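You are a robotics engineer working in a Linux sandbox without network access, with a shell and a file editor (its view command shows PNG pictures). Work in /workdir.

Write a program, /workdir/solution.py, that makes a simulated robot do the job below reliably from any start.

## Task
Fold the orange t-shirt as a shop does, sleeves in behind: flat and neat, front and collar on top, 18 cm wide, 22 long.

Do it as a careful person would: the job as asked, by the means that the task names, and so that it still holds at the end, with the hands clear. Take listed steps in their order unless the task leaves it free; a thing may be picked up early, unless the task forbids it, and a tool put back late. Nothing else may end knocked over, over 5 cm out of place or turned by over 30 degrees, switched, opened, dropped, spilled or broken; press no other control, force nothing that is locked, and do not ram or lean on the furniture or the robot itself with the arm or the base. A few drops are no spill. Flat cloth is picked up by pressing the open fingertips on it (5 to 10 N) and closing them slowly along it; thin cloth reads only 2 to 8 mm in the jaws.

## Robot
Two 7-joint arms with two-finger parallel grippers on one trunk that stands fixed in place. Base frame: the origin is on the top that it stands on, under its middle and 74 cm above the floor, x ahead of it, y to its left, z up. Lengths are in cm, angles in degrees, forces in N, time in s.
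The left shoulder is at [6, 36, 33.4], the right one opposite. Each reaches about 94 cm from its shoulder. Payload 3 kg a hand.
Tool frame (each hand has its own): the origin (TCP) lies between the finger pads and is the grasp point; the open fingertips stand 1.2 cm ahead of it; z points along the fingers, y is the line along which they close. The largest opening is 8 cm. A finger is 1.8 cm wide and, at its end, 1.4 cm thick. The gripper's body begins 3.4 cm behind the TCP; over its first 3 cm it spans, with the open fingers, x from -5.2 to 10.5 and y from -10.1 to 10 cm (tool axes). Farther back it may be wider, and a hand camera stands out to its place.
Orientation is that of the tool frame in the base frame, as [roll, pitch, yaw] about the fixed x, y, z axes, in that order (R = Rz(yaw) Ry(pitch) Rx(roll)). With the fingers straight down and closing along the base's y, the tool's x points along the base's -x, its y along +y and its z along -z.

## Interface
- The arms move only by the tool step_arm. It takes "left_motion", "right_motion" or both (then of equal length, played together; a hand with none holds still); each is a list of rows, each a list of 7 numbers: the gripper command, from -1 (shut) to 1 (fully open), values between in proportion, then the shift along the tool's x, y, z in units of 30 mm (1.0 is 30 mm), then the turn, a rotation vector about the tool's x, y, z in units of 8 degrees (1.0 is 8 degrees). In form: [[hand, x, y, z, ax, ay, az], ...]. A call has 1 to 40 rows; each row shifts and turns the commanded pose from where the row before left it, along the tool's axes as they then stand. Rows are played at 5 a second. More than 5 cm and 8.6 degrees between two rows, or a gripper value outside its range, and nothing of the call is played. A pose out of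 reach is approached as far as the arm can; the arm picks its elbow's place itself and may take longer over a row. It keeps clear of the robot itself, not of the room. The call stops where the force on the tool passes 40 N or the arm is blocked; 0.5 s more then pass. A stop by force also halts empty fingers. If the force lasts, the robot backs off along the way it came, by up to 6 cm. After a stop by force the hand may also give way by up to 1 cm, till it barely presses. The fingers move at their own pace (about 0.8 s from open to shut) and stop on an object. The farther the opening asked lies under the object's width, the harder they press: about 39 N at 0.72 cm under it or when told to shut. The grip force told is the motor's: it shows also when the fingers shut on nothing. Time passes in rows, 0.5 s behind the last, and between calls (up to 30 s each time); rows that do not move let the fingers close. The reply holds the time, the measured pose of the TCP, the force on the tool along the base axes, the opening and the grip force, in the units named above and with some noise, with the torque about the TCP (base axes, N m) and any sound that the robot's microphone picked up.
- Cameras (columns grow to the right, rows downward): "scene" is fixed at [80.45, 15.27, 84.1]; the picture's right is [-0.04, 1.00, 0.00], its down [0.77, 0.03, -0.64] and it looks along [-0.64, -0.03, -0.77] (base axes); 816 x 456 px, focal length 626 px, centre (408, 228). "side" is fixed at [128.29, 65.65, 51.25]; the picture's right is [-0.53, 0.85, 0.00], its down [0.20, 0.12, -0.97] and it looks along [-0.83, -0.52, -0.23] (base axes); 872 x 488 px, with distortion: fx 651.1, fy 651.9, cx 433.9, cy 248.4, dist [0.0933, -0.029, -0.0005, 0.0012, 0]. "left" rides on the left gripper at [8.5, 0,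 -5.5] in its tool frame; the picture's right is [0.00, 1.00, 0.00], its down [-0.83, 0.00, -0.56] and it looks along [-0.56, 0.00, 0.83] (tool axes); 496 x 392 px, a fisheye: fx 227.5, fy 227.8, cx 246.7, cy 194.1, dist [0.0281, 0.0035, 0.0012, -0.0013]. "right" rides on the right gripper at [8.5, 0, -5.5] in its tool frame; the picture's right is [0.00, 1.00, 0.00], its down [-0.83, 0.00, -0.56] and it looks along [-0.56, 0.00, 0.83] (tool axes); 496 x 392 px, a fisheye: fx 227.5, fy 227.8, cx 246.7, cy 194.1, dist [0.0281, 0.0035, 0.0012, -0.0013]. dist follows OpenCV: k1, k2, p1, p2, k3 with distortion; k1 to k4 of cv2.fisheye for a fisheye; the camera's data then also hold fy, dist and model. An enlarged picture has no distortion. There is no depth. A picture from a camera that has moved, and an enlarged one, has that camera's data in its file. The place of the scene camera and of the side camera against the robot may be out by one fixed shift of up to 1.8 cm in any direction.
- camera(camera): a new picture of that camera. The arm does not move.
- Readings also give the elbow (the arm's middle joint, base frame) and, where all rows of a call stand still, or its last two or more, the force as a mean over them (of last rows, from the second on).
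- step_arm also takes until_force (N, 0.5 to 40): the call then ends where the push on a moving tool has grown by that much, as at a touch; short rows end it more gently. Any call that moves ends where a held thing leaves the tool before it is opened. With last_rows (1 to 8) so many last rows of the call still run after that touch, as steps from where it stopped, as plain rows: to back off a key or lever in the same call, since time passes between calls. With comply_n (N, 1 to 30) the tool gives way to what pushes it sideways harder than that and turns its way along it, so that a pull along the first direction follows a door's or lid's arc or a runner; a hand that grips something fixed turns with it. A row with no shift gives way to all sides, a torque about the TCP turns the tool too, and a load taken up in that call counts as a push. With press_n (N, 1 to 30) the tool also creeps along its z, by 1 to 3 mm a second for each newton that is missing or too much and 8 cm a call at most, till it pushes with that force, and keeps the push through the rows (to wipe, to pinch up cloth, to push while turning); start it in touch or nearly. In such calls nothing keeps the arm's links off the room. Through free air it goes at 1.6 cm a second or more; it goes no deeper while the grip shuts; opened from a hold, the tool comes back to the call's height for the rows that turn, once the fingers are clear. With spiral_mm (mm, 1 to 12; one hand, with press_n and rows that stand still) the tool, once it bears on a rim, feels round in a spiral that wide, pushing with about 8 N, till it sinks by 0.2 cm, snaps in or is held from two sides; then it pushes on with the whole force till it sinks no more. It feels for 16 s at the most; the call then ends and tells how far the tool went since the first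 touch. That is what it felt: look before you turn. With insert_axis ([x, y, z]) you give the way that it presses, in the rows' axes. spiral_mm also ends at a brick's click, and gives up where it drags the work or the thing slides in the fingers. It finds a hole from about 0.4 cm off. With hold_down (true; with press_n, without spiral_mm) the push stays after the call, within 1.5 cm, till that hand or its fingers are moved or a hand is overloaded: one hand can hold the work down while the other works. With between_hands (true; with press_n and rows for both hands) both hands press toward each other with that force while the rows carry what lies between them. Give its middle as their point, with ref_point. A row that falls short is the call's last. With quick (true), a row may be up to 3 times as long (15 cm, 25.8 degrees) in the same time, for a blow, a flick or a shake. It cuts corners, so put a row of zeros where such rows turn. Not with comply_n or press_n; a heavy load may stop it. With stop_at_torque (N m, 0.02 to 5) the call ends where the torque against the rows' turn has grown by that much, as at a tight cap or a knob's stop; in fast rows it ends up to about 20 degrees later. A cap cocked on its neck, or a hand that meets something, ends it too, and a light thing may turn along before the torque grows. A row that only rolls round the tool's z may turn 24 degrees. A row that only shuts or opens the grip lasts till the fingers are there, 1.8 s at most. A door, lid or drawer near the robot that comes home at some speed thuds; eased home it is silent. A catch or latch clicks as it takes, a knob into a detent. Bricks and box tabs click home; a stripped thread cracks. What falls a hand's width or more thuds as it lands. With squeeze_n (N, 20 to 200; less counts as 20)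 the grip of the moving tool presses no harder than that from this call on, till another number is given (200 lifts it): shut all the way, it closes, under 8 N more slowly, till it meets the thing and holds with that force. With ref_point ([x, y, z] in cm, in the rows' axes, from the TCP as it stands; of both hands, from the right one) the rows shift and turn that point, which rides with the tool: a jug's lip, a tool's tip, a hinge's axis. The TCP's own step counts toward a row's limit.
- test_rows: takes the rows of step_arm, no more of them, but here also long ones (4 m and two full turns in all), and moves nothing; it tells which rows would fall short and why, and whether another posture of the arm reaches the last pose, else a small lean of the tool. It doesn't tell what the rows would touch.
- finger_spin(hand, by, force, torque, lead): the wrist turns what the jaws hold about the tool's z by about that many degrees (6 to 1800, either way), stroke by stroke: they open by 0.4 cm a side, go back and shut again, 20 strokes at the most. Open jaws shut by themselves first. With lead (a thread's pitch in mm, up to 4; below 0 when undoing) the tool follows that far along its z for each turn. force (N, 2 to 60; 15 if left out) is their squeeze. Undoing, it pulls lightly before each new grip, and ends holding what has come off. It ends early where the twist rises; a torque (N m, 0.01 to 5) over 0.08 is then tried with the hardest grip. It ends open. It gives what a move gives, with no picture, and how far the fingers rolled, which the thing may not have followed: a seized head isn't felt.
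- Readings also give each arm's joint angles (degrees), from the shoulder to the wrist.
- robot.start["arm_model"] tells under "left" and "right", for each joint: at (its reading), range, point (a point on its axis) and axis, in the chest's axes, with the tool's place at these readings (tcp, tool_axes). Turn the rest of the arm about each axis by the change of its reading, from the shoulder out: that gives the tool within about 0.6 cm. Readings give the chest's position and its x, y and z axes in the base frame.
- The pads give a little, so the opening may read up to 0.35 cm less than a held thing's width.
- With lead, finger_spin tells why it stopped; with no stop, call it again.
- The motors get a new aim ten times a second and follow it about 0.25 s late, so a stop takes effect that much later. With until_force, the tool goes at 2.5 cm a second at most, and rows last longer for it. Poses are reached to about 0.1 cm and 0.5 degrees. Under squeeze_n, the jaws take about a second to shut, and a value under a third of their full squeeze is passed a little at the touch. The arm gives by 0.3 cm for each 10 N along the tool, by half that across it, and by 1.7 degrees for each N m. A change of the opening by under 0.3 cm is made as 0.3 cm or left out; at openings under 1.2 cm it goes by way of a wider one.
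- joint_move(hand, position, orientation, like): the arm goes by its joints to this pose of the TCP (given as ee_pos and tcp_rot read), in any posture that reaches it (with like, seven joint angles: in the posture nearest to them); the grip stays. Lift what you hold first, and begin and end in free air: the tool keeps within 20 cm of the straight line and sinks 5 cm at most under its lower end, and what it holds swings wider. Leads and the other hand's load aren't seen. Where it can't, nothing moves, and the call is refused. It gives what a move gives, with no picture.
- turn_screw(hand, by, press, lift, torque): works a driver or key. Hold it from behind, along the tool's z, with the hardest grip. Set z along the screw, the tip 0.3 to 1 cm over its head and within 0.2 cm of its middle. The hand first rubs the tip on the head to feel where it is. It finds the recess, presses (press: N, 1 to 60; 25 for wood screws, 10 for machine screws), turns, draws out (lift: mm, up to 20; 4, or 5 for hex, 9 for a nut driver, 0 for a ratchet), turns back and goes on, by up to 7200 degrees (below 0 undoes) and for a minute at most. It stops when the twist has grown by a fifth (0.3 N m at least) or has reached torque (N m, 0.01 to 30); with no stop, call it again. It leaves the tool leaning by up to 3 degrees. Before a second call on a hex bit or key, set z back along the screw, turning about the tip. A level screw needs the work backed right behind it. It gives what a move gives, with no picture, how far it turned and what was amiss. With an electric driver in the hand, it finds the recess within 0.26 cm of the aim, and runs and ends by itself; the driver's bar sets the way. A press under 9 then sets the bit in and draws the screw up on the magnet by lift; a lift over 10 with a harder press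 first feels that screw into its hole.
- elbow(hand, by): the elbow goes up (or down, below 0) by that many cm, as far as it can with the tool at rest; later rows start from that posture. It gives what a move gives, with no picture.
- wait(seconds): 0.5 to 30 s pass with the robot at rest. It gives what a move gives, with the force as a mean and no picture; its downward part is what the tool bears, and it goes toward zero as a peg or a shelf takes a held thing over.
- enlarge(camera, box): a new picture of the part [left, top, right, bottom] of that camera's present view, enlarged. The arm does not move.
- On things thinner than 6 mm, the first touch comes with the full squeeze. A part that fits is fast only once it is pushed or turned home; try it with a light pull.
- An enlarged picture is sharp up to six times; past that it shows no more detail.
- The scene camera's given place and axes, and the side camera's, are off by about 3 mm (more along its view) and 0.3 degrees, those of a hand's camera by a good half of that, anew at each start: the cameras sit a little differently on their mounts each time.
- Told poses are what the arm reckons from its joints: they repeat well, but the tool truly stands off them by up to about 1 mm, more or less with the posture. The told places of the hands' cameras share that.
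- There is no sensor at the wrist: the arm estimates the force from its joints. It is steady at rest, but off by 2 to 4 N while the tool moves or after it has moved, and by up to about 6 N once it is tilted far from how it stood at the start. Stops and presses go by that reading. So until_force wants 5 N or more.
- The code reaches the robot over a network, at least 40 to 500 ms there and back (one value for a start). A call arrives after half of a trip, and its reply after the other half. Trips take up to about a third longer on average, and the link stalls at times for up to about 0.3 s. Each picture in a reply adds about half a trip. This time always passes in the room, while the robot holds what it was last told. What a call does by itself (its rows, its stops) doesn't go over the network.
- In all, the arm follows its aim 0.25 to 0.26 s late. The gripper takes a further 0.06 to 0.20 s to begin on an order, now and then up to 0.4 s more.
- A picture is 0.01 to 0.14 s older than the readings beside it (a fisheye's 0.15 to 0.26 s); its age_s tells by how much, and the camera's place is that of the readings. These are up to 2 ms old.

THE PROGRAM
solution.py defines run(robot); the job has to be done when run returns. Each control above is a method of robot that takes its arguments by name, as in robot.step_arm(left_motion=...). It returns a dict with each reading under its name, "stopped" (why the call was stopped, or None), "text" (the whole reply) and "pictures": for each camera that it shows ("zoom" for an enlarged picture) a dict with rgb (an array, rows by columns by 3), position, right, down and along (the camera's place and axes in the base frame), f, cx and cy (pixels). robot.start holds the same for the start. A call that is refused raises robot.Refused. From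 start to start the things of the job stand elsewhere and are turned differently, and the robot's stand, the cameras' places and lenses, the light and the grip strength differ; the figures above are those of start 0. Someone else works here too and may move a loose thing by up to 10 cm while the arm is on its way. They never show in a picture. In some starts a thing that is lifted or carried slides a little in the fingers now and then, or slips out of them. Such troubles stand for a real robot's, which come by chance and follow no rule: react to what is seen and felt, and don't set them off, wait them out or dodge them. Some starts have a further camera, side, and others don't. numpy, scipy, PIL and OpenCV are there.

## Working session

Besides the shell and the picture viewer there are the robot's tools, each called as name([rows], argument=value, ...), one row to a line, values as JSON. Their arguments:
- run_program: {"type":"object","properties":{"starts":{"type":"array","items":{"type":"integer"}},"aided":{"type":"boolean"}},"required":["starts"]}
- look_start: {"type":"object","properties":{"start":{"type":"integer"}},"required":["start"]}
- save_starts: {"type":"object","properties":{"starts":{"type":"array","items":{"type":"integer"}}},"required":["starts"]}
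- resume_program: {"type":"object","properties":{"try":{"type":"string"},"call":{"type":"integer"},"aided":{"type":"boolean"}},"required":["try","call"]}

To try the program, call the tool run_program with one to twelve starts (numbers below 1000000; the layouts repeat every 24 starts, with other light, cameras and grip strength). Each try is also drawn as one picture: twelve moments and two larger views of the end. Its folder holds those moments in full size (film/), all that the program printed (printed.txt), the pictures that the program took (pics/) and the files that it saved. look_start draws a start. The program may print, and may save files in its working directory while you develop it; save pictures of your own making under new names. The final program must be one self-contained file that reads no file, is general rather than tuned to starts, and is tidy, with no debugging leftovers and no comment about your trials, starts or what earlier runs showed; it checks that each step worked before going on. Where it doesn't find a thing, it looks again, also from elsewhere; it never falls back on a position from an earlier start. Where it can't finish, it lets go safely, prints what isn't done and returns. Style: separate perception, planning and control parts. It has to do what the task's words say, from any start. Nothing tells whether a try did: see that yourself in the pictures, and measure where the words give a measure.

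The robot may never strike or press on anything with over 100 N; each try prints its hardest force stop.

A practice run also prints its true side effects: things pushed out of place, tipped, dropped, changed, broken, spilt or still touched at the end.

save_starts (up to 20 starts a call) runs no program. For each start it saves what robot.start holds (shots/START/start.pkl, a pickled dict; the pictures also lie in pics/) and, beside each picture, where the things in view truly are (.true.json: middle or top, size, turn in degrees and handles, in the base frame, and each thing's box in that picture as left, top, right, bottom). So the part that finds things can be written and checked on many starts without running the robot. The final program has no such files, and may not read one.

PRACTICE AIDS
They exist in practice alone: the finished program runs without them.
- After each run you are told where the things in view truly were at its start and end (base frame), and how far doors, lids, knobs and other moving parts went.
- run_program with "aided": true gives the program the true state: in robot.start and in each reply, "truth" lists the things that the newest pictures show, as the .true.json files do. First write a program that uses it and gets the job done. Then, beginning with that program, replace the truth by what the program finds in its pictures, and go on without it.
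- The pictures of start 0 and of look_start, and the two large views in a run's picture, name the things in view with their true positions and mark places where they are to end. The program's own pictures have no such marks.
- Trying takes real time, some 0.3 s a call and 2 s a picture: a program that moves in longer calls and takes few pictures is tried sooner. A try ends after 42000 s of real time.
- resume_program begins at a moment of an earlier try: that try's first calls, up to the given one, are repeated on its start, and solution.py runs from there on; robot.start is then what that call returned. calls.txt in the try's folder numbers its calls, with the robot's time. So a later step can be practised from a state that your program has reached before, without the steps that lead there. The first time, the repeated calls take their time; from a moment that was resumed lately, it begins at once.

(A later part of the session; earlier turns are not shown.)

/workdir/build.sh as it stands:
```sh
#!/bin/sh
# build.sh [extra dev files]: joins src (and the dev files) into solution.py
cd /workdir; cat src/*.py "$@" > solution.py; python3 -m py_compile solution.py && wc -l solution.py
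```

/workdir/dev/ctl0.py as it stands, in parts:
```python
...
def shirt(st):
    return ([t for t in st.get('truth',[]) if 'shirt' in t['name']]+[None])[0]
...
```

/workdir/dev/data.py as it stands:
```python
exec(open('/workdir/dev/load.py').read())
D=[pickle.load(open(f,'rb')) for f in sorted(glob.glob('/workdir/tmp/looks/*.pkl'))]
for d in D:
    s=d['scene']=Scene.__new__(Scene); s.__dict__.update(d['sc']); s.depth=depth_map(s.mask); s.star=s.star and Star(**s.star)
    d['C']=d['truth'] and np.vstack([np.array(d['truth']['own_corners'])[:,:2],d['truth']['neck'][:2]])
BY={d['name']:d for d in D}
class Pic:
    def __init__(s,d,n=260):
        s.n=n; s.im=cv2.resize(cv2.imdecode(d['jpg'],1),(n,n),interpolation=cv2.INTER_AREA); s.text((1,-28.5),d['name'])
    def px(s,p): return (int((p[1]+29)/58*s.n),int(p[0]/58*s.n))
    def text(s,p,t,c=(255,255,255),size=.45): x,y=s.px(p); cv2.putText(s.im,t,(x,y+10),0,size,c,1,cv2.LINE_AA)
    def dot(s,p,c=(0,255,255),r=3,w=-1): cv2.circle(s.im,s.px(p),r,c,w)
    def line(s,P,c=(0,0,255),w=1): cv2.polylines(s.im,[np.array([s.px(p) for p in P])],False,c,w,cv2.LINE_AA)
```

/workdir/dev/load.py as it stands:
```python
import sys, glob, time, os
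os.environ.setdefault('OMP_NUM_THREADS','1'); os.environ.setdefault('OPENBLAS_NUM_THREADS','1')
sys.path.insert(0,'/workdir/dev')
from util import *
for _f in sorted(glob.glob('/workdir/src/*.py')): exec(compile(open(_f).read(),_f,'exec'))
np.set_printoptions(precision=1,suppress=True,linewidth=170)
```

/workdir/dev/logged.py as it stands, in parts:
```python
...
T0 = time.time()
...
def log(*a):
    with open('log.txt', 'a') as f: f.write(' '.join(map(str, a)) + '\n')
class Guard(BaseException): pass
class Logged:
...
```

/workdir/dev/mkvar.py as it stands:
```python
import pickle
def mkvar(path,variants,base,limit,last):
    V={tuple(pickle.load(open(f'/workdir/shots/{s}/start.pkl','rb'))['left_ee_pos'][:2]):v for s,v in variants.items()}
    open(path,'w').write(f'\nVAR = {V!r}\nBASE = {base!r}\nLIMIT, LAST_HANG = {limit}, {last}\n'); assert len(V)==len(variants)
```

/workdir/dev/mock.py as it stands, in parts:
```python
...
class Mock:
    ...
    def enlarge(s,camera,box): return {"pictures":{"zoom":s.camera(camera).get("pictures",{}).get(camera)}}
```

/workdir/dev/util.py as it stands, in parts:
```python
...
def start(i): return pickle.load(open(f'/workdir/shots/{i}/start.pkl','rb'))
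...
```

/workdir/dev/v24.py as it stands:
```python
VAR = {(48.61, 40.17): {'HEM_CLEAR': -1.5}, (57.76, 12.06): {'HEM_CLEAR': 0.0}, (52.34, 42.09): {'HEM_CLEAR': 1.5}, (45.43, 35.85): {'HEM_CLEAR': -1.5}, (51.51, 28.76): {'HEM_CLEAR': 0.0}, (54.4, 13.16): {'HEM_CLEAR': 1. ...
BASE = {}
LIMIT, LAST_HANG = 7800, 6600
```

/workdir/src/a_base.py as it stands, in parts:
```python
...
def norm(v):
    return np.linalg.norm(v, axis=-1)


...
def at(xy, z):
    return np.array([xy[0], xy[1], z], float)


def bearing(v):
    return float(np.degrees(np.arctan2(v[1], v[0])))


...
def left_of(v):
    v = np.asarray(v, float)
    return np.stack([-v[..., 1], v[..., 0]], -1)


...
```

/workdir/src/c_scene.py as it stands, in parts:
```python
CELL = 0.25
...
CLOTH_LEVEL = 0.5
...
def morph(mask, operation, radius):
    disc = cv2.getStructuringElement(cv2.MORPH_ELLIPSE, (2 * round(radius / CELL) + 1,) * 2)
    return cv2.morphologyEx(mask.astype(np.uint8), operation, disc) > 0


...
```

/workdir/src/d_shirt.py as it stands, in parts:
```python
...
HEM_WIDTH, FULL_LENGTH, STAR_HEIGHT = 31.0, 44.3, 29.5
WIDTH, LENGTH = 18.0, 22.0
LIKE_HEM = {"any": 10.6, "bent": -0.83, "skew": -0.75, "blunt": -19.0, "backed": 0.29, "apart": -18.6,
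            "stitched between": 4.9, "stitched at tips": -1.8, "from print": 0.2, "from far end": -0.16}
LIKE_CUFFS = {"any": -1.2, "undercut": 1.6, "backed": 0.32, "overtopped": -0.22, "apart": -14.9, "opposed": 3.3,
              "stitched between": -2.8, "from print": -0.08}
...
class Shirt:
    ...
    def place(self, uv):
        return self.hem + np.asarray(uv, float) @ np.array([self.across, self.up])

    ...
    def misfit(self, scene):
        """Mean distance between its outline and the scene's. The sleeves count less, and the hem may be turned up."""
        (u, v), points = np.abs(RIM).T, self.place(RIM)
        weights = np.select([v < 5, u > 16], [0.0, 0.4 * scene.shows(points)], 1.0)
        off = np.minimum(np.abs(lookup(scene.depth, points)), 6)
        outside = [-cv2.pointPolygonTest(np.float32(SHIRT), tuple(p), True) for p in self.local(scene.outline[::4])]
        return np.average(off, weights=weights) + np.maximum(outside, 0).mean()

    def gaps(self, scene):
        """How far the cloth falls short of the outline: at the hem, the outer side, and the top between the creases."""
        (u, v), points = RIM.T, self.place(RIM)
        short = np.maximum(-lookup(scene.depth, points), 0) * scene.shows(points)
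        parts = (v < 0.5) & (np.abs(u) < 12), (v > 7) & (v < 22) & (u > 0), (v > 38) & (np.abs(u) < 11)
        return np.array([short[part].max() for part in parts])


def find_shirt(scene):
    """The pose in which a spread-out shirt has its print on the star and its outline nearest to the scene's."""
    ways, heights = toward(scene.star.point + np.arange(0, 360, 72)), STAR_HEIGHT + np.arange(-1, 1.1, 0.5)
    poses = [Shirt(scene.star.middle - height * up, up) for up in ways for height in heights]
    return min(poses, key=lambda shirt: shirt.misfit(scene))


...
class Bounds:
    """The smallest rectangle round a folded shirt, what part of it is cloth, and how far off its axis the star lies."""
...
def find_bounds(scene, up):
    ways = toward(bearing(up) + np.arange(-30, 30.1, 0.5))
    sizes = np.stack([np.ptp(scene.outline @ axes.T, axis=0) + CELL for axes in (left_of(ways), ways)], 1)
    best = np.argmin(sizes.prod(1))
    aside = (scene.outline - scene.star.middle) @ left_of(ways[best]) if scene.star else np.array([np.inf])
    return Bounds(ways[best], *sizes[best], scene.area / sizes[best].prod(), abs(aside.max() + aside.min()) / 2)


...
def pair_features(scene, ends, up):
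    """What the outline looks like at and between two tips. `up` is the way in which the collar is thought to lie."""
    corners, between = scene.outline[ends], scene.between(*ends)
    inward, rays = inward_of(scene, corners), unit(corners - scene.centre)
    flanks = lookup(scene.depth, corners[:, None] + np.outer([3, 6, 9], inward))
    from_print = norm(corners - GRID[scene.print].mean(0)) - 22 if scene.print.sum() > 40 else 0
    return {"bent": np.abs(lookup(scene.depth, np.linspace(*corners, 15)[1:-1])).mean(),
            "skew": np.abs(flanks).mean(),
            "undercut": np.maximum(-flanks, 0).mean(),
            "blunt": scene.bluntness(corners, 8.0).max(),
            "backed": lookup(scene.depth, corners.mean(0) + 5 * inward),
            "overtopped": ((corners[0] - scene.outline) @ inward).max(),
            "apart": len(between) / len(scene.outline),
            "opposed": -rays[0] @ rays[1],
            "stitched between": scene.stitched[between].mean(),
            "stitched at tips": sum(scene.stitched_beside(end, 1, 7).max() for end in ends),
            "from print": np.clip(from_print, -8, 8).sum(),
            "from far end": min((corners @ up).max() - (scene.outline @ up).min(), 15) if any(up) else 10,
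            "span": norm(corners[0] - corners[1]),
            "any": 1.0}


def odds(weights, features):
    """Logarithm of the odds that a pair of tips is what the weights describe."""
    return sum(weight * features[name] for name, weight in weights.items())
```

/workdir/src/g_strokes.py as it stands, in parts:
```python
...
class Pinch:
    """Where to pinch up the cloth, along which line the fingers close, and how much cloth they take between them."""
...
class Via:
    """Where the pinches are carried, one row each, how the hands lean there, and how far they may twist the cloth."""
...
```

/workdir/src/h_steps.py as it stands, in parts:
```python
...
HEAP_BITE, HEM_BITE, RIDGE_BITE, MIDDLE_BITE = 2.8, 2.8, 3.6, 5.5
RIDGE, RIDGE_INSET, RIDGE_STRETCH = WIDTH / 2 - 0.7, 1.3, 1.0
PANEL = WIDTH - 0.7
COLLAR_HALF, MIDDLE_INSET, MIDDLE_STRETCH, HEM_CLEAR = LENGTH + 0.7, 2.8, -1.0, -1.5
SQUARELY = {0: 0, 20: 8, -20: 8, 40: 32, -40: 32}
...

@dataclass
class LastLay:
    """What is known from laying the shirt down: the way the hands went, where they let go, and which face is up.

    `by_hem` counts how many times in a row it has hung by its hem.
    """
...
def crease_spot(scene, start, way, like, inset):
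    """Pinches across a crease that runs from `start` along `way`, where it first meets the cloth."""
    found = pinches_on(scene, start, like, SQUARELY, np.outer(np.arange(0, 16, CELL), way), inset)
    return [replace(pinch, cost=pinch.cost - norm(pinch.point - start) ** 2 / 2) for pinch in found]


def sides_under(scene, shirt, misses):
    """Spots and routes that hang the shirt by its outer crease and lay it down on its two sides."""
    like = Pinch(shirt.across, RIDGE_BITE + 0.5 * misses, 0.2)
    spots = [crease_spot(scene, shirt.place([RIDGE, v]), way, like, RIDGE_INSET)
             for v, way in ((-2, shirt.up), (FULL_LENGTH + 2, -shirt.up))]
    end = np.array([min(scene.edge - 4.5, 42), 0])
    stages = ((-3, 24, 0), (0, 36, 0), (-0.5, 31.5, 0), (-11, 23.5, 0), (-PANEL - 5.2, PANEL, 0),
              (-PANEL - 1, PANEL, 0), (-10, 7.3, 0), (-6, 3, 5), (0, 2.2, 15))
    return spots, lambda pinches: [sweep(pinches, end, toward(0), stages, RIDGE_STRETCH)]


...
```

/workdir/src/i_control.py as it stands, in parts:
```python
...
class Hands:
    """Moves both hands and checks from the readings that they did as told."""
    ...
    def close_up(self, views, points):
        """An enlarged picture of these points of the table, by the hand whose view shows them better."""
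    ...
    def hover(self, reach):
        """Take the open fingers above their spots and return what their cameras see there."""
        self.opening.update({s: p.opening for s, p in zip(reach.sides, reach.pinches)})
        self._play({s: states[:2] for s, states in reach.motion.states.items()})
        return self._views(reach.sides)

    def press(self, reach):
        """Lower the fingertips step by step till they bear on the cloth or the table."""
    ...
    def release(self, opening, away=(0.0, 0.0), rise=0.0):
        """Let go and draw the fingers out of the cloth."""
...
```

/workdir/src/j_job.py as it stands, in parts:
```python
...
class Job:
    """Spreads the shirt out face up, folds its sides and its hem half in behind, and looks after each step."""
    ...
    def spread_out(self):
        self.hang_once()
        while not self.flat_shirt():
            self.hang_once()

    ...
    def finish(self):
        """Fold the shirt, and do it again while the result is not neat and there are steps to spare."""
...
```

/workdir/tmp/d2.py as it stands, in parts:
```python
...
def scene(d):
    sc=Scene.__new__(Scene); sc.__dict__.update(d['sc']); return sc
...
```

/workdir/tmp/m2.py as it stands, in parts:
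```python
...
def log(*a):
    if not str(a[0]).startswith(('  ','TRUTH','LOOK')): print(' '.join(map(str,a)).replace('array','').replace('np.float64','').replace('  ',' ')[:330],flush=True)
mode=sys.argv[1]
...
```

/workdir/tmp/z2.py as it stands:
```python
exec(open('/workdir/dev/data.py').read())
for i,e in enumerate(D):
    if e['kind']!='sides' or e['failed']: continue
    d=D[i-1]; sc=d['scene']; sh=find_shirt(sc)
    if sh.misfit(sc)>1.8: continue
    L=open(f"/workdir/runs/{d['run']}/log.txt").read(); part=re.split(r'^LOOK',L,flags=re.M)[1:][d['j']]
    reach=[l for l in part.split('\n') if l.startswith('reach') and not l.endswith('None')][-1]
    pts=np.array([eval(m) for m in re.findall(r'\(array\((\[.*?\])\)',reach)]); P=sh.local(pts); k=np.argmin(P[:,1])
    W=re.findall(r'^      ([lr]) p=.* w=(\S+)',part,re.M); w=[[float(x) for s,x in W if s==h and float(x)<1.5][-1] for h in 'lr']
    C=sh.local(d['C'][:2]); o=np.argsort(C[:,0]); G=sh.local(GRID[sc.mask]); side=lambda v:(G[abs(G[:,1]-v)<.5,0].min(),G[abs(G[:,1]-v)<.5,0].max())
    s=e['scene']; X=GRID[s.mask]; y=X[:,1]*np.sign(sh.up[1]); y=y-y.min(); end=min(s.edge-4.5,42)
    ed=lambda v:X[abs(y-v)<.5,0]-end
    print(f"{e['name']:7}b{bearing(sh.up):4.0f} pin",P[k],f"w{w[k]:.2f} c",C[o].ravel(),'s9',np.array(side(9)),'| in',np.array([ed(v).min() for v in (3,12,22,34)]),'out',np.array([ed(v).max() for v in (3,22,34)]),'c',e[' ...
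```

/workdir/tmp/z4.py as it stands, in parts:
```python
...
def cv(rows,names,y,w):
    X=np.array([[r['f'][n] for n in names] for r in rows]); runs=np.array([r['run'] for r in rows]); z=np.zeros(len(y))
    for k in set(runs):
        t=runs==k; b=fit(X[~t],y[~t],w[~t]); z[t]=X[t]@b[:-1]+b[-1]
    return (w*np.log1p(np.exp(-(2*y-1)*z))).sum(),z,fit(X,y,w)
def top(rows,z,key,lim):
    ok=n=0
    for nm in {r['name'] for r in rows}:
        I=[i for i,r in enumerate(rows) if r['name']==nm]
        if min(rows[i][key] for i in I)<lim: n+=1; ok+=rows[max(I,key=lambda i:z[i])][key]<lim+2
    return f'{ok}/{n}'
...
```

```bash
cd /workdir && for s in 145 148 161; do grep TRUTH runs/025_start$s/log.txt | tail -1 | cut -c1-900; grep "NOTE final" runs/025_start$s/log.txt | tail -2; done; cat runs/025_start145/printed.txt | head; python3 tmp/z2.py 2>&1 | cut -c1-200 | tail -42
```

```text
TRUTH 129 {"name": "orange t-shirt", "centre": [33.8, -6.6, 1.8], "corners": [[25.9, 2.9, 2.4], [24.7, -19.4, 1.1], [41.4, -18.8, 0.9], [42.3, 2.9, 2.2]], "top_z": 4.4, "own_corners": [[38.7, -10.0, 0.4], [32.3, -11.4, 0.1], [39.4, -10.1, 0.5], [27.7, -12.3, 1.4]], "lies_open": 0.28, "neck": [31.4, -19.3, 0.2]}
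NOTE final strip [17.2 42. ] 89 off 1.0 2.9
NOTE final packet [18.8 23.4] 84 off 1.7 4.4
TRUTH 92 {"name": "orange t-shirt", "centre": [33.1, -6.4, 1.7], "corners": [[24.6, -19.0, 0.8], [41.1, -17.5, 1.7], [40.8, 3.5, 2.5], [24.1, 3.4, 2.3]], "top_z": 4.4, "own_corners": [[38.1, -11.9, 0.3], [31.5, -10.0, 0.2], [39.0, -9.1, 1.2], [29.5, -12.7, 1.0]], "lies_open": 0.28, "neck": [31.0, -19.1, 0.2]}
NOTE final strip [17.8 42. ] 92 off 0.0 3.0
NOTE final packet [18.8 23.2] 90 off 0.7 4.4
TRUTH 137 {"name": "orange t-shirt", "centre": [34.8, -7.1, 1.6], "corners": [[42.8, 2.5, 2.7], [26.5, 2.6, 2.6], [27.3, -20.8, 0.6], [43.2, -18.6, 0.8]], "top_z": 4.0, "own_corners": [[38.3, -12.9, 0.4], [30.7, -10.5, 0.2], [41.1, -10.5, 1.7], [31.9, -12.6, 1.9]], "lies_open": 0.27, "neck": [32.3, -19.0, 0.4]}
NOTE final strip [17.7 42.8] 92 off 1.4 3.0
NOTE final packet [18.5 22.1] 88 off 1.4 4.0
122:3  b  91 pin [9.2 3.4] w0.32 c [-13.8   3.2  15.    2.2] s9 [-13.2  16.1] | in [-14.  -14.5 -14.2 -13.8] out [1.2 1.  1.2] c [-9.7 -2.9]
125:5  b  95 pin [8.6 8.1] w0.24 c [-15.3  10.3  14.7   9.9] s9 [-15.2  13.9] | in [-13.2 -14.8 -14.5 -14.2] out [ 0.8 -1.   1. ] c [-14.6  -1.4]
125:16 b  92 pin [9.2 6.1] w0.40 c [-10.8   8.1  12.2   7.9] s9 [-14.3  14.7] | in [-14.  -14.5 -14.5 -14.5] out [0.5 0.5 1. ] c [-11.4   0.2]
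129:5  b  94 pin [8.5 4.6] w0.23 c [-12.7   3.4  14.1   2.3] s9 [-14.9  15. ] | in [-17.2 -17.5 -16.5 -15. ] out [2.  1.2 1.5] c [-15.4  -2.3]
131:6  b  95 pin [7.3 7.1] w0.36 c [-16.    4.6  12.4   2.4] s9 [-13.6  14.1] | in [-12.5 -14.8 -15.  -14.2] out [1. 1. 1.] c [-8.2 -4.1]
133:4  b -91 pin [7.  3.4] w0.50 c [-16.3   1.4  13.4   0.7] s9 [-15.7  14.3] | in [-14.1 -14.6 -14.9 -15.1] out [ 0.9 -0.1  0.4] c [-10.1  -5.4]
135:6  b -90 pin [7.7 4.8] w0.35 c [-13.1   6.1  15.4   6.5] s9 [-13.4  14.4] | in [-16.2 -17.2 -16.2 -15. ] out [0.5 0.  0.8] c [-13.9  -1. ]
140:15 b 104 pin [7.3 5.4] w0.34 c [-13.1  11.1  15.    3.2] s9 [-14.1  15. ] | in [-12.2 -13.8 -14.5 -14.2] out [0.  0.5 0.5] c [-4.7 -6.4]
144:4  b -88 pin [8.3 5.7] w0.30 c [-14.2   3.2  14.    5.2] s9 [-14.8  16. ] | in [-17.4 -17.4 -17.1 -16.1] out [2.4 0.4 0.1] c [-11.3   1. ]
145:6  b -87 pin [8.3 5.5] w0.27 c [-13.6   3.2  16.8   3.3] s9 [-13.5  15.1] | in [-15.  -15.8 -15.8 -15.5] out [0.5 0.2 0.2] c [-9.3 -3.8]
147:7  b -94 pin [8.3 4.5] w0.22 c [-13.5   7.3  13.5   5.4] s9 [-15.1  13. ] | in [-15.9 -16.9 -16.4 -15.6] out [1.6 0.9 1.1] c [-9.5  2.6]
147:14 b  71 pin [8.3 4.7] w0.35 c [-15.8   2.9  11.5   2.7] s9 [-16.9  12.7] | in [-14.4 -14.9 -15.1 -14.9] out [1.1 1.4 1.1] c [-7.6 -2.9]
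148:4  b -90 pin [8.3 5. ] w0.31 c [-14.8   2.6  12.9   3.8] s9 [-15.1  14.9] | in [-15.  -15.8 -16.  -15.8] out [1.2 1.5 1.5] c [-8.6 -2.8]
150:5  b -84 pin [8.3 7. ] w0.30 c [-10.7   4.2  17.8   6.7] s9 [-12.4  16.1] | in [-17.9 -17.6 -17.4 -16.1] out [0.1 1.1 0.9] c [-17.1  -1.9]
150:12 b -92 pin [8.3 5.4] w0.27 c [-12.8   6.4  15.8   7.1] s9 [-13.8  14. ] | in [-16.9 -18.1 -17.6 -15.9] out [2.9 1.4 1.1] c [-14.9   2.8]
150:17 b  90 pin [8.3 4.3] w0.24 c [-14.    0.8  15.4   1.8] s9 [-15.3  15.4] | in [-16.1 -16.1 -16.4 -16.1] out [0.9 0.6 1.1] c [-10.9  -3. ]
151:3  b  92 pin [8.3 2.7] w0.29 c [-14.8   1.5  12.6   1.1] s9 [-15.1  14.1] | in [-18.2 -18.  -16.  -14.8] out [1.2 1.  1.2] c [-13.4  -1.1]
151:8  b  88 pin [8.3 3.7] w0.32 c [-15.7   2.1  12.1   2.3] s9 [-16.8  14. ] | in [-16.2 -16.  -15.5 -14.8] out [2.  1.8 2. ] c [-10.2  -1. ]
151:18 b -85 pin [8.3 5.5] w0.27 c [-13.    5.4  14.8   5.6] s9 [-13.6  15.3] | in [-13.8 -16.  -16.5 -15.2] out [0.5 0.8 1.5] c [-12.4  -0.9]
154:5  b -84 pin [8.3 4.7] w0.38 c [-12.6   1.   16.3   2.5] s9 [-14.  16.] | in [-16.5 -16.5 -17.  -16. ] out [3.8 1.2 1.2] c [-12.9  -0.5]
156:5  b -88 pin [8.3 6. ] w0.47 c [-14.    5.6  14.9   8.3] s9 [-13.8  14.4] | in [-13.8 -14.8 -15.  -14.5] out [1.8 0.8 1.2] c [-10.6   3.1]
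156:11 b  96 pin [8.3 3.8] w0.34 c [-15.9   2.4  14.3   0.8] s9 [-16.2  15. ] | in [-17.8 -17.2 -16.8 -16. ] out [2.  1.8 1.8] c [-14.6  -2.6]
156:15 b  91 pin [8.3 4.7] w0.36 c [-13.4   5.    9.6   4.1] s9 [-14.5  12. ] | in [-17.8 -17.5 -16.8 -16.2] out [3.2 1.  1.2] c [-15.8  -2.8]
158:3  b  91 pin [8.3 4.7] w0.33 c [-13.9   6.   13.5   2.7] s9 [-15.8  14.2] | in [-17.8 -17.  -15.8 -15. ] out [2. 2. 2.] c [-14.6  -3.3]
161:6  b -89 pin [8.3 5. ] w0.32 c [-13.8   2.7  14.3   3.1] s9 [-14.   14.5] | in [-15.5 -15.2 -15.  -14.8] out [1.8 1.5 1.5] c [-11.   -4.8]
162:4  b -89 pin [8.3 4.7] w0.40 c [-13.8   5.7  15.8   4.6] s9 [-14.6  15.2] | in [-14.2 -15.  -15.  -14.5] out [1.2 1.  1.5] c [-12.9  -2.1]
165:7  b  97 pin [8.3 4.8] w0.32 c [-16.7   7.3  13.2   4.7] s9 [-15.4  13.6] | in [-15.  -16.  -15.5 -14.8] out [0.8 0.5 1. ] c [-10.6  -1.8]
```

```bash
cd /workdir && cp -r src bak/025 && cat > tmp/z5.py <<'E'
exec(open('/workdir/tmp/z4.py').read().split("if __name__")[0])
for key,lim,old,sel,sets in (('hem',6,LIKE_HEM,lambda r:r['f']['span']>16.5,[['from far end','stitched between','centre','blunt','long','from print','staraxis','even','backed','bent'],['from far end','stitched between','blunt','long','from print','staraxis','backed','bent'],['from far end','stitched between','blunt','long','from print','staraxis','backed','bent','skew','apart']]),
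  ('cuff',8,LIKE_CUFFS,lambda r:not r['by_hem'],[['undercut','overtopped','backed','staraxis','stitched between'],['undercut','overtopped','backed','staraxis','stitched between','apart','opposed']])):
    rows=[r for r in R if sel(r)]; y=np.array([r[key]<lim for r in rows],float); w=np.array([not lim<=r[key]<lim+2.5 for r in rows],float)
    def show(z,tag):
        out=[]
        for th in (-3,-2,-1,0,1):
            tp=fp=fn=0
            for nm in {r['name'] for r in rows}:
                I=[i for i,r in enumerate(rows) if r['name']==nm and r['area']>450]
                if not I: continue
                b=max(I,key=lambda i:z[i]); has=min(rows[i][key] for i in I)<lim
                if z[b]>th: tp+=rows[b][key]<lim+2; fp+=rows[b][key]>=lim+2
                else: fn+=has
            out.append((th,int(tp),int(fp),int(fn)))
        print(tag,top(rows,z,key,lim),out)
    show(np.array([odds(old,r['f']) for r in rows]),key+' old')
    for names in sets:
        l,z,b=cv(rows,names,y,w); show(z,f'{key} cv {l:.0f}'); print('   ',dict(zip(names+['any'],b.round(2).tolist())))
E
python3 tmp/z5.py; cat > tmp/z6.py <<'E'
exec(open('/workdir/dev/data.py').read())
for k in ('hem','sides','halve'):
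    r=np.array([(d['scene'].area,morph(d['scene'].mask,cv2.MORPH_CLOSE,2).sum()/16,d['truth']['lies_open']) for d in D if d['kind']==k and not d['failed'] and d['truth'] and d['truth'].get('lies_open')])
    print(k,len(r),np.median(r,0),np.percentile(r[:,0]/r[:,2],[10,50,90]))
E
python3 tmp/z6.py
```

```text
hem old 113/126 [(-3, 121, 17, 3), (-2, 118, 14, 6), (-1, 113, 7, 13), (0, 109, 4, 18), (1, 93, 4, 33)]
hem cv 150 118/126 [(-3, 124, 20, 3), (-2, 121, 16, 7), (-1, 116, 12, 10), (0, 109, 6, 17), (1, 96, 5, 30)]
    {'from far end': -0.26, 'stitched between': 3.91, 'centre': 0.1, 'blunt': -20.62, 'long': -0.55, 'from print': 0.16, 'staraxis': -0.33, 'even': 0.4, 'backed': 0.54, 'bent': -0.56, 'any': 3.35}
hem cv 169 111/126 [(-3, 122, 25, 2), (-2, 120, 21, 3), (-1, 112, 14, 13), (0, 105, 9, 18), (1, 96, 5, 30)]
    {'from far end': -0.24, 'stitched between': 4.35, 'blunt': -12.14, 'long': -0.54, 'from print': 0.17, 'staraxis': -0.3, 'backed': 0.34, 'bent': -0.7, 'any': 3.62}
hem cv 171 111/126 [(-3, 122, 25, 1), (-2, 120, 18, 4), (-1, 113, 13, 12), (0, 109, 8, 15), (1, 96, 5, 30)]
    {'from far end': -0.23, 'stitched between': 4.27, 'blunt': -11.61, 'long': -0.45, 'from print': 0.17, 'staraxis': -0.3, 'backed': 0.28, 'bent': -0.48, 'skew': -0.28, 'apart': -7.76, 'any': 5.77}
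cuff old 44/74 [(-3, 48, 45, 0), (-2, 48, 40, 2), (-1, 46, 32, 4), (0, 36, 16, 21), (1, 30, 9, 31)]
cuff cv 402 47/74 [(-3, 51, 42, 0), (-2, 50, 36, 4), (-1, 46, 18, 12), (0, 33, 9, 27), (1, 18, 6, 43)]
    {'undercut': 1.05, 'overtopped': -0.26, 'backed': 0.31, 'staraxis': -0.33, 'stitched between': -3.07, 'any': -2.13}
cuff cv 411 46/74 [(-3, 51, 42, 0), (-2, 50, 32, 3), (-1, 44, 17, 13), (0, 33, 9, 27), (1, 19, 4, 44)]
    {'undercut': 1.05, 'overtopped': -0.24, 'backed': 0.28, 'staraxis': -0.33, 'stitched between': -3.02, 'apart': -6.0, 'opposed': 1.19, 'any': -0.56}
hem 85 [1124.4 1127.9    0.8] [1414.8 1455.3 1483.3]
sides 32 [661.7 664.    0.5] [1335.9 1380.2 1416.9]
halve 30 [377.7 381.8   0.3] [1288.7 1342.1 1391.4]
```

```bash
cd /workdir && sed -e "s/l,z,b=cv(rows,names,y,w); show(z,f'{key} cv {l:.0f}'); print.*/l,z,b=cv(rows,names,y,w); zo=np.array([odds(old,r['f']) for r in rows]); show((z+zo)\/2,f'{key} avg'); new=dict(zip(names+['any'],b)); print({k:round((new.get(k,0)+old.get(k,0))\/2,2) for k in {**old,**new}}); break/" tmp/z5.py > tmp/z7.py && python3 tmp/z7.py | sed 's/np.float64//g'
```

```text
hem old 113/126 [(-3, 121, 17, 3), (-2, 118, 14, 6), (-1, 113, 7, 13), (0, 109, 4, 18), (1, 93, 4, 33)]
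hem avg 115/126 [(-3, 124, 17, 2), (-2, 122, 15, 4), (-1, 112, 8, 14), (0, 108, 5, 18), (1, 95, 4, 31)]
{'any': (6.98), 'bent': (-0.7), 'skew': -0.38, 'blunt': (-19.81), 'backed': (0.41), 'apart': -9.3, 'stitched between': (4.4), 'stitched at tips': -0.9, 'from print': (0.18), 'from far end': (-0.21), 'centre': (0.05), 'long': (-0.28), 'staraxis': (-0.16), 'even': (0.2)}
cuff old 44/74 [(-3, 48, 45, 0), (-2, 48, 40, 2), (-1, 46, 32, 4), (0, 36, 16, 21), (1, 30, 9, 31)]
cuff avg 46/74 [(-3, 51, 42, 0), (-2, 51, 34, 3), (-1, 47, 21, 9), (0, 35, 11, 25), (1, 26, 6, 36)]
{'any': (-1.67), 'undercut': (1.33), 'backed': (0.31), 'overtopped': (-0.24), 'apart': -7.45, 'opposed': 1.65, 'stitched between': (-2.94), 'from print': -0.04, 'staraxis': (-0.16)}
```

```bash
cd /workdir && cat > tmp/z8.py <<'E'
exec(open('/workdir/tmp/z5.py').read().split("for key,lim")[0])
def fitp(X,y,w,b0,lam):
    m,s=X.mean(0),X.std(0)+1e-9; Z=np.c_[(X-m)/s,np.ones(len(X))]; p0=np.r_[b0*s,0]; b=np.r_[p0[:-1],-5]; L=lam*np.diag([1]*X.shape[1]+[0.])
    for _ in range(80):
        p=1/(1+np.exp(-Z@b)); b-=0.4*np.linalg.solve((Z.T*w*p*(1-p))@Z+L,Z.T@(w*(p-y))+L@(b-p0))
    return np.r_[b[:-1]/s,b[-1]-(b[:-1]*m/s).sum()]
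for key,lim,old,sel,extra in (('hem',6,LIKE_HEM,lambda r:r['f']['span']>16.5,['long','staraxis']),('cuff',8,LIKE_CUFFS,lambda r:not r['by_hem'],['staraxis'])):
    rows=[r for r in R if sel(r)]; y=np.array([r[key]<lim for r in rows],float); w=np.array([not lim<=r[key]<lim+2.5 for r in rows],float)
    names=[k for k in old if k!='any']+extra; X=np.array([[r['f'][n] for n in names] for r in rows]); runs=np.array([r['run'] for r in rows]); b0=np.array([old.get(n,0) for n in names])
    for lam in (2,6):
        z=np.zeros(len(y))
        for k in set(runs):
            t=runs==k; b=fitp(X[~t],y[~t],w[~t],b0,lam); z[t]=X[t]@b[:-1]+b[-1]
        out=[]
        for th in (-2,-1.5,-1,0):
            tp=fp=fn=0
            for nm in {r['name'] for r in rows}:
                I=[i for i,r in enumerate(rows) if r['name']==nm and r['area']>450]
                if not I: continue
                b=max(I,key=lambda i:z[i]); has=min(rows[i][key] for i in I)<lim
                if z[b]>th: tp+=rows[b][key]<lim+2; fp+=rows[b][key]>=lim+2
                else: fn+=has
            out.append((th,int(tp),int(fp),int(fn)))
        print(key,lam,round((w*np.log1p(np.exp(-(2*y-1)*z))).sum()),top(rows,z,key,lim),out); print('   ',dict(zip(names+['any'],fitp(X,y,w,b0,lam).round(2).tolist())))
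E
python3 tmp/z8.py
```

```text
hem 2 172 112/126 [(-2, 119, 19, 5), (-1.5, 117, 16, 6), (-1, 117, 13, 8), (0, 109, 8, 16)]
    {'bent': -0.64, 'skew': -0.28, 'blunt': -13.16, 'backed': 0.29, 'apart': -10.05, 'stitched between': 5.59, 'stitched at tips': -0.98, 'from print': 0.17, 'from far end': -0.24, 'long': -0.3, 'staraxis': -0.3, 'any': 7.52}
hem 6 173 112/126 [(-2, 118, 18, 5), (-1.5, 117, 17, 5), (-1, 116, 13, 8), (0, 110, 6, 16)]
    {'bent': -0.7, 'skew': -0.37, 'blunt': -13.71, 'backed': 0.29, 'apart': -13.09, 'stitched between': 5.74, 'stitched at tips': -1.09, 'from print': 0.17, 'from far end': -0.24, 'long': -0.15, 'staraxis': -0.25, 'any': 8.5}
cuff 2 410 45/74 [(-2, 48, 35, 4), (-1.5, 47, 27, 7), (-1, 45, 20, 11), (0, 33, 10, 28)]
    {'undercut': 1.12, 'backed': 0.29, 'overtopped': -0.24, 'apart': -10.0, 'opposed': 1.74, 'stitched between': -3.43, 'from print': 0.05, 'staraxis': -0.37, 'any': 0.7}
cuff 6 408 45/74 [(-2, 48, 34, 4), (-1.5, 48, 26, 6), (-1, 44, 20, 12), (0, 34, 10, 27)]
    {'undercut': 1.17, 'backed': 0.29, 'overtopped': -0.24, 'apart': -12.63, 'opposed': 2.17, 'stitched between': -3.24, 'from print': 0.04, 'staraxis': -0.34, 'any': 1.08}
```

```bash
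cd /workdir && python3 - <<'E'
import re
def sub(f,a,b):
    s=open(f).read(); assert a in s,(f,a); open(f,'w').write(s.replace(a,b))
s=open('src/d_shirt.py').read()
a=s.index('LIKE_HEM = {'); b=s.index('\n\n\n@dataclass\nclass Shirt')
s=s[:a]+'''LIKE_HEM = {"any": 8.5, "bent": -0.7, "skew": -0.37, "blunt": -13.7, "backed": 0.29, "apart": -13.1, "too long": -0.15,
            "stitched between": 5.7, "stitched at tips": -1.1, "from print": 0.17, "from far end": -0.24,
            "beside star": -0.25}
LIKE_CUFFS = {"any": 1.1, "undercut": 1.17, "backed": 0.29, "overtopped": -0.24, "apart": -12.6, "opposed": 2.2,
              "stitched between": -3.2, "beside star": -0.34}'''+s[b:]
open('src/d_shirt.py','w').write(s)
sub('src/d_shirt.py','''            "span": norm(corners[0] - corners[1]),
''','''            "beside star": abs((scene.star.middle - corners.mean(0)) @ left_of(inward)) if scene.star else 4,
            "span": norm(corners[0] - corners[1]),
            "too long": max(norm(corners[0] - corners[1]) - HEM_WIDTH - 1, 0),
''')
sub('src/d_shirt.py','''    return Bounds(ways[best], *sizes[best], scene.area / sizes[best].prod(), abs(aside.max() + aside.min()) / 2)''',
'''    area = morph(scene.mask, cv2.MORPH_CLOSE, 1.5).sum() * CELL ** 2
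    return Bounds(ways[best], *sizes[best], area / sizes[best].prod(), abs(aside.max() + aside.min()) / 2)''')
sub('src/h_steps.py','''RIDGE, RIDGE_INSET, RIDGE_STRETCH = WIDTH / 2 - 0.7, 1.3, 1.0
PANEL = WIDTH - 0.7
COLLAR_HALF, MIDDLE_INSET, MIDDLE_STRETCH, HEM_CLEAR = LENGTH + 0.7, 2.8, -1.0, -1.5''','''RIDGE, HEM_INSET, SHOULDER_INSET, RIDGE_STRETCH = WIDTH / 2 - 0.7, 0.0, 1.3, 1.0
PANEL, SLACK = WIDTH - 1.2, 2.0
COLLAR_HALF, MIDDLE_INSET, MIDDLE_STRETCH, HEM_CLEAR = LENGTH + 0.3, 2.8, -1.0, -1.5''')
sub('src/h_steps.py','''    spots = [crease_spot(scene, shirt.place([RIDGE, v]), way, like, RIDGE_INSET)
             for v, way in ((-2, shirt.up), (FULL_LENGTH + 2, -shirt.up))]
''','''    spots = [crease_spot(scene, shirt.place([RIDGE, v]), way, like, SHOULDER_INSET)
             for v, way in ((-2, shirt.up), (FULL_LENGTH + 2, -shirt.up))]
    spots[0] = [replace(pinch, point=pinch.point + HEM_INSET * shirt.up) for pinch in spots[0]]
''')
sub('src/h_steps.py','''(-11, 23.5, 0), (-PANEL - 5.2, PANEL, 0),
              (-PANEL - 1, PANEL, 0), (-10, 7.3, 0), (-6, 3, 5), (0, 2.2, 15))''','''(SLACK - 11, 23.5, 0), (SLACK - PANEL - 5.2, PANEL, 0),
              (SLACK - PANEL - 1, PANEL, 0), (SLACK / 2 - 10, 7.3, 0), (-6, 3, 5), (0, 2.2, 15))''')
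E
cat > dev/x9.py <<'E'

class DevHands(Hands):
    def reach(self, spots, routes):
        t = time.time(); r = Hands.reach(self, spots, routes)
        log('reach', [s[0].point for s in spots], f'{time.time()-t:.0f}s', r and (r.sides, round(r.motion.cost), round(float(r.motion.breach), 2), [(p.point, round(bearing(p.closing)), round(p.cost), round(float(p.opening), 1)) for p in r.pinches], [r.motion.states[s][[1, -1]].ravel() for s in r.sides]))
        return r
    def stretch(self, limit, pace):
        w = Hands.stretch(self, limit, pace); log('NOTE width', None if w == limit else w, 'limit', limit)
        return w
class DevJob(Job):
    def look(self, level=CLOTH_LEVEL):
        Job.look(self, level); sc = self.scene
        self.hands.robot.enlarge(camera='left', box=[106, 0, 386, 280]); log('LOOK', self.hands.robot.n, 'area', sc.area, 'edge', sc.edge, 'star', sc.print.sum() / 16)
    def step(self, spots, routes, carry):
        log('STEP', 'fold' if carry == self._sweep else 'hang', self.steps + 1)
        return Job.step(self, spots, routes, carry)
    def hang_by(self, corners):
        log('NOTE corners', corners.points.ravel(), corners.inward if corners.of_hem else None, not corners.face_up); return Job.hang_by(self, corners)
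    def hang_once(self):
        if time.time() - T0 > LAST_HANG: raise Guard()
        Job.hang_once(self); sh = self.scene.star and find_shirt(self.scene)
        log('NOTE laid', sh and (round(float(self.scene.star.trueness), 2), round(float(sh.misfit(self.scene)), 2), sh.gaps(self.scene)), self.last.face_up)
    def report(self, name, b):
        t = self.hands.robot.truth or {}
        log('NOTE final', name, np.array([b.width, b.length]), round(100 * b.filled), 'off', round(float(b.off_centre), 1), 'z', t.get('top_z'), 'open', t.get('lies_open'), 'true', self.scene.star and round(float(self.scene.star.trueness), 2))
        self.hands.close_up(self.views, self.scene.outline); return b
    def fold_sides(self): return self.report('strip', Job.fold_sides(self))
    def fold_in_half(self, strip):
        b = self.report('packet', Job.fold_in_half(self, strip))
        if PAT and not getattr(self, 'patted', 0): self.patted = 1; self.pat(b)
        return b
    def pat(self, b):
        sc, h = self.scene, self.hands; p = sc.centre + (((sc.outline - sc.centre) @ b.up).min() + 2.2) * b.up
        r = Hands.reach(h, [[Pinch(left_of(b.up), 7, 1.0, point=p, opening=7.0)]], lambda P: [[Via(np.array([at(p, 8)]))]])
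        if not r: return
        try: h.hover(r); h.press(r)
        except Trouble as t: log('pat', t)
        h.release(7.0, rise=3.0); Job.look(self, 1.2); c = find_bounds(self.scene, b.up)
        log('NOTE patted', np.array([c.width, c.length]), (h.robot.truth or {}).get('top_z')); h.close_up(self.views, self.scene.outline)
    def again(self):
        self.look()
        while True:
            try:
                self.spread_out(); self.fold_in_half(self.fold_sides()); self.steps = 0
            except Trouble as trouble: print(trouble)
def run(robot):
    global JOB, print
    k = min(VAR, key=lambda k: norm(np.subtract(k, robot.start['left_ee_pos'][:2]))); globals().update(BASE); globals().update(VAR[k]); log('VARIANT', VAR[k])
    print = lambda *a: log('TROUBLE', *a)
    try:
        JOB = job = DevJob(Logged(robot, LIMIT)); job.hands.__class__ = DevHands
        log('NOTE done', job.again() if AGAIN else job.finish())
    except Guard: log('GUARD')
    except Exception: log(traceback.format_exc())
E
cat tmp/u5.py | head -40; cat tmp/w1.py | head -40
```

```text
exec(open('/workdir/dev/mock.py').read()); os.chdir('/workdir/tmp'); open('log.txt','w')
exec(open('/workdir/solution.py').read()); T0=time.time()
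i=int(sys.argv[1]); k=real_heap(i)[1]; sh=Shirt(np.array([26,23.]),toward(-90)); bad=Shirt(np.array([25,-22.]),toward(90)); st=(sh.place([0,29.5]),-90)
M=Mock(i,[real_heap(i),(np.array([[14,23],[44,23],[43,-8],[15,-10.]]),k),(bad.place(SHIRT),k,(bad.place([4,29.5]),90)),(np.array([[40,-21],[41,21],[33,14],[15,15],[15,-15],[33,-14.]]),k),(sh.place(SHIRT),k,st),(np.array([[24,-21],[42,-21],[42,22],[24,22.]]),k,(np.array([33,-7.]),-90)),(np.array([[24,-21],[42,-21],[42,1],[24,1.]]),k,(np.array([33,-7.]),-90))]); M.stretch=14
MOST_STEPS=8; run(M)
exec(open('/workdir/dev/mock.py').read())
def show(r): return r and (round(r.motion.cost),round(float(r.motion.breach),2),[(p.point.round(1).tolist(),round(p.cost)) for p in r.pinches])
def setup(i,poly,edge,level=.5):
    h=Hands(Mock(i,[(np.array(poly,float),np.zeros((5,2)))])); return h,Scene(h.look(),level,edge)
if sys.argv[1]=='hem':
  for i,edge in ((97,60),(96,40.1),(117,45)):
    for dx in (-2,0,2):
      for sg in (1,-1):
        for ang,cy in ((0,0),(6,3),(-6,-3)):
            end=min(edge-4.5,42); up=toward(sg*90+ang); c=np.array([end-7.5+dx,cy]); poly=[c+a*9*left_of(up)+b*21*up for a,b in((1,1),(1,-1),(-1,-1),(-1,1))]
            h,sc=setup(i,poly,edge); t=time.time(); print(i,dx,sg,ang,show(h.reach(*hem_under(sc,up,0))),round(time.time()-t),flush=True)
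if sys.argv[1]=='sides':
  for i,edge in ((97,60),(96,40.1),(117,45)):
    for dx in (-3,0,3):
      for sg in (1,-1):
        for ang,cy in ((0,0),(10,4),(-10,-4)):
            up=toward(sg*90+ang); sh=Shirt(np.array([lane(edge+2.5)+dx,cy])-23*up,up)
            h,sc=setup(i,sh.place(SHIRT),edge); t=time.time(); print(i,dx,sg,ang,show(h.reach(*sides_under(sc,sh,0))),round(time.time()-t),flush=True)
```

save_starts(starts=[168,170,171,173,174,176,177,179,181,184,187,190])

```text
shots/168: start.pkl, pics/000_scene.true.json, pics/000_right.true.json, pics/000_left.true.json, pics/000_side.true.json
shots/170: start.pkl, pics/000_scene.true.json, pics/000_right.true.json, pics/000_left.true.json, pics/000_side.true.json
shots/171: start.pkl, pics/000_scene.true.json, pics/000_right.true.json, pics/000_left.true.json, pics/000_side.true.json
shots/173: start.pkl, pics/000_scene.true.json, pics/000_right.true.json, pics/000_left.true.json, pics/000_side.true.json
shots/174: start.pkl, pics/000_scene.true.json, pics/000_right.true.json, pics/000_left.true.json, pics/000_side.true.json
shots/176: start.pkl, pics/000_scene.true.json, pics/000_right.true.json, pics/000_left.true.json, pics/000_side.true.json
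shots/177: start.pkl, pics/000_scene.true.json, pics/000_right.true.json, pics/000_left.true.json, pics/000_side.true.json
shots/179: start.pkl, pics/000_scene.true.json, pics/000_right.true.json, pics/000_left.true.json, pics/000_side.true.json
shots/181: start.pkl, pics/000_scene.true.json, pics/000_right.true.json, pics/000_left.true.json, pics/000_side.true.json
shots/184: start.pkl, pics/000_scene.true.json, pics/000_right.true.json, pics/000_left.true.json, pics/000_side.true.json
shots/187: start.pkl, pics/000_scene.true.json, pics/000_right.true.json, pics/000_left.true.json, pics/000_side.true.json
shots/190: start.pkl, pics/000_scene.true.json, pics/000_right.true.json, pics/000_left.true.json, pics/000_side.true.json
```

```bash
cd /workdir && python3 - <<'E'
import sys; sys.path.insert(0,'dev')
from mkvar import mkvar
S=[168,170,171,173,174,176,177,179,181,184,187,190]
mkvar('dev/v26.py',{s:dict(HEM_INSET=(0,2.7)[i%2],SLACK=(1.5,2.7)[i//2%2]) for i,s in enumerate(S)},dict(PAT=True,AGAIN=True),7600,6300)
E
./build.sh dev/logged.py dev/v26.py dev/x9.py && (timeout 400 python3 tmp/u5.py 168 > tmp/o1.txt 2>&1 & timeout 500 python3 tmp/w1.py sides > tmp/o2.txt 2>&1; wait); tail -3 tmp/o1.txt; grep -v "^  " tmp/log.txt | grep -v TRUTH | cut -c1-220 | tail -32; grep -c None tmp/o2.txt; wc -l tmp/o2.txt
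```

```text
1515 solution.py
LOOK 209 area 402.0 edge 60.0 star 32.3125
NOTE laid (0.72, 4.59, array([21.6, 15.1,  1. ])) None
NOTE corners [ 24.3 -20.9  24.3   0.8] None False
STEP hang 5
reach [array([ 25.1, -20. ]), array([24.9,  0.1])] 11s (('left', 'right'), 96, 0.71, [(array([24.5, -0.7]), 61, 8, 6.2), (array([ 25.8, -20.6]), 157, 8, 6.1)], [array([  21.9,    0.9,    7.9, -211.3,  -19.1,   11.6,   41
NOTE width 29.049450690414954 limit 42.5
LOOK 229 area 402.0 edge 60.0 star 32.3125
NOTE laid (0.72, 4.59, array([21.6, 15.1,  1. ])) None
NOTE corners [ 24.3 -20.9  24.3   0.8] None False
STEP hang 6
reach [array([ 25.1, -20. ]), array([24.9,  0.1])] 14s (('left', 'right'), 99, 0.65, [(array([24.5, -0.7]), 61, 8, 6.2), (array([ 25.1, -20. ]), 140, 0, 5.4)], [array([  21.8,    1.2,    7.8, -214.7,  -19.9,   13.8,   41
NOTE width 28.296532915131607 limit 42.5
LOOK 249 area 401.875 edge 60.0 star 32.25
NOTE laid (0.72, 4.59, array([21.6, 15.1,  1. ])) None
NOTE corners [ 24.3 -20.9  41.7 -20.9] None False
STEP hang 7
reach [array([ 25.1, -20. ]), array([ 40.9, -20. ])] 16s (('left', 'right'), 91, 0.56, [(array([ 24.4, -19.5]), 123, 5, 5.5), (array([ 41.6, -19.5]), -123, 5, 5.5)], [array([  23.8,  -19.9,    8.5, -146.9,   -4.6,   -3. 
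NOTE width 26.597293235330568 limit 42.5
LOOK 270 area 402.0 edge 60.0 star 32.3125
NOTE laid (0.72, 4.59, array([21.6, 15.1,  1. ])) None
NOTE corners [ 24.3 -20.9  24.3   0.8] None False
STEP hang 8
reach [array([ 25.1, -20. ]), array([24.9,  0.1])] 10s (('left', 'right'), 96, 0.71, [(array([24.5, -0.7]), 61, 8, 6.2), (array([ 25.8, -20.6]), 157, 8, 6.1)], [array([  21.9,    0.9,    7.9, -211.3,  -19.1,   11.6,   41
NOTE width 29.049450690414954 limit 42.5
LOOK 290 area 402.0 edge 60.0 star 32.3125
NOTE laid (0.72, 4.59, array([21.6, 15.1,  1. ])) None
NOTE corners [ 24.3 -20.9  24.3   0.8] None False
STEP hang 9
reach [array([ 25.1, -20. ]), array([24.9,  0.1])] 15s (('left', 'right'), 99, 0.65, [(array([24.5, -0.7]), 61, 8, 6.2), (array([ 25.1, -20. ]), 140, 0, 5.4)], [array([  21.8,    1.2,    7.8, -214.7,  -19.9,   13.8,   41
Traceback (most recent call last):
GiveUp: it took too many steps

0
54 tmp/o2.txt
```

```bash
cd /workdir && grep "NOTE final\|pat" tmp/log.txt | cut -c1-200
```

```text
NOTE final strip [18.2 42. ] 98 off 0.0 z None open None true 0.71
NOTE final packet [18.1 21. ] 97 off 0.0 z None open None true 0.71
NOTE patted [18.1 21. ] None
```

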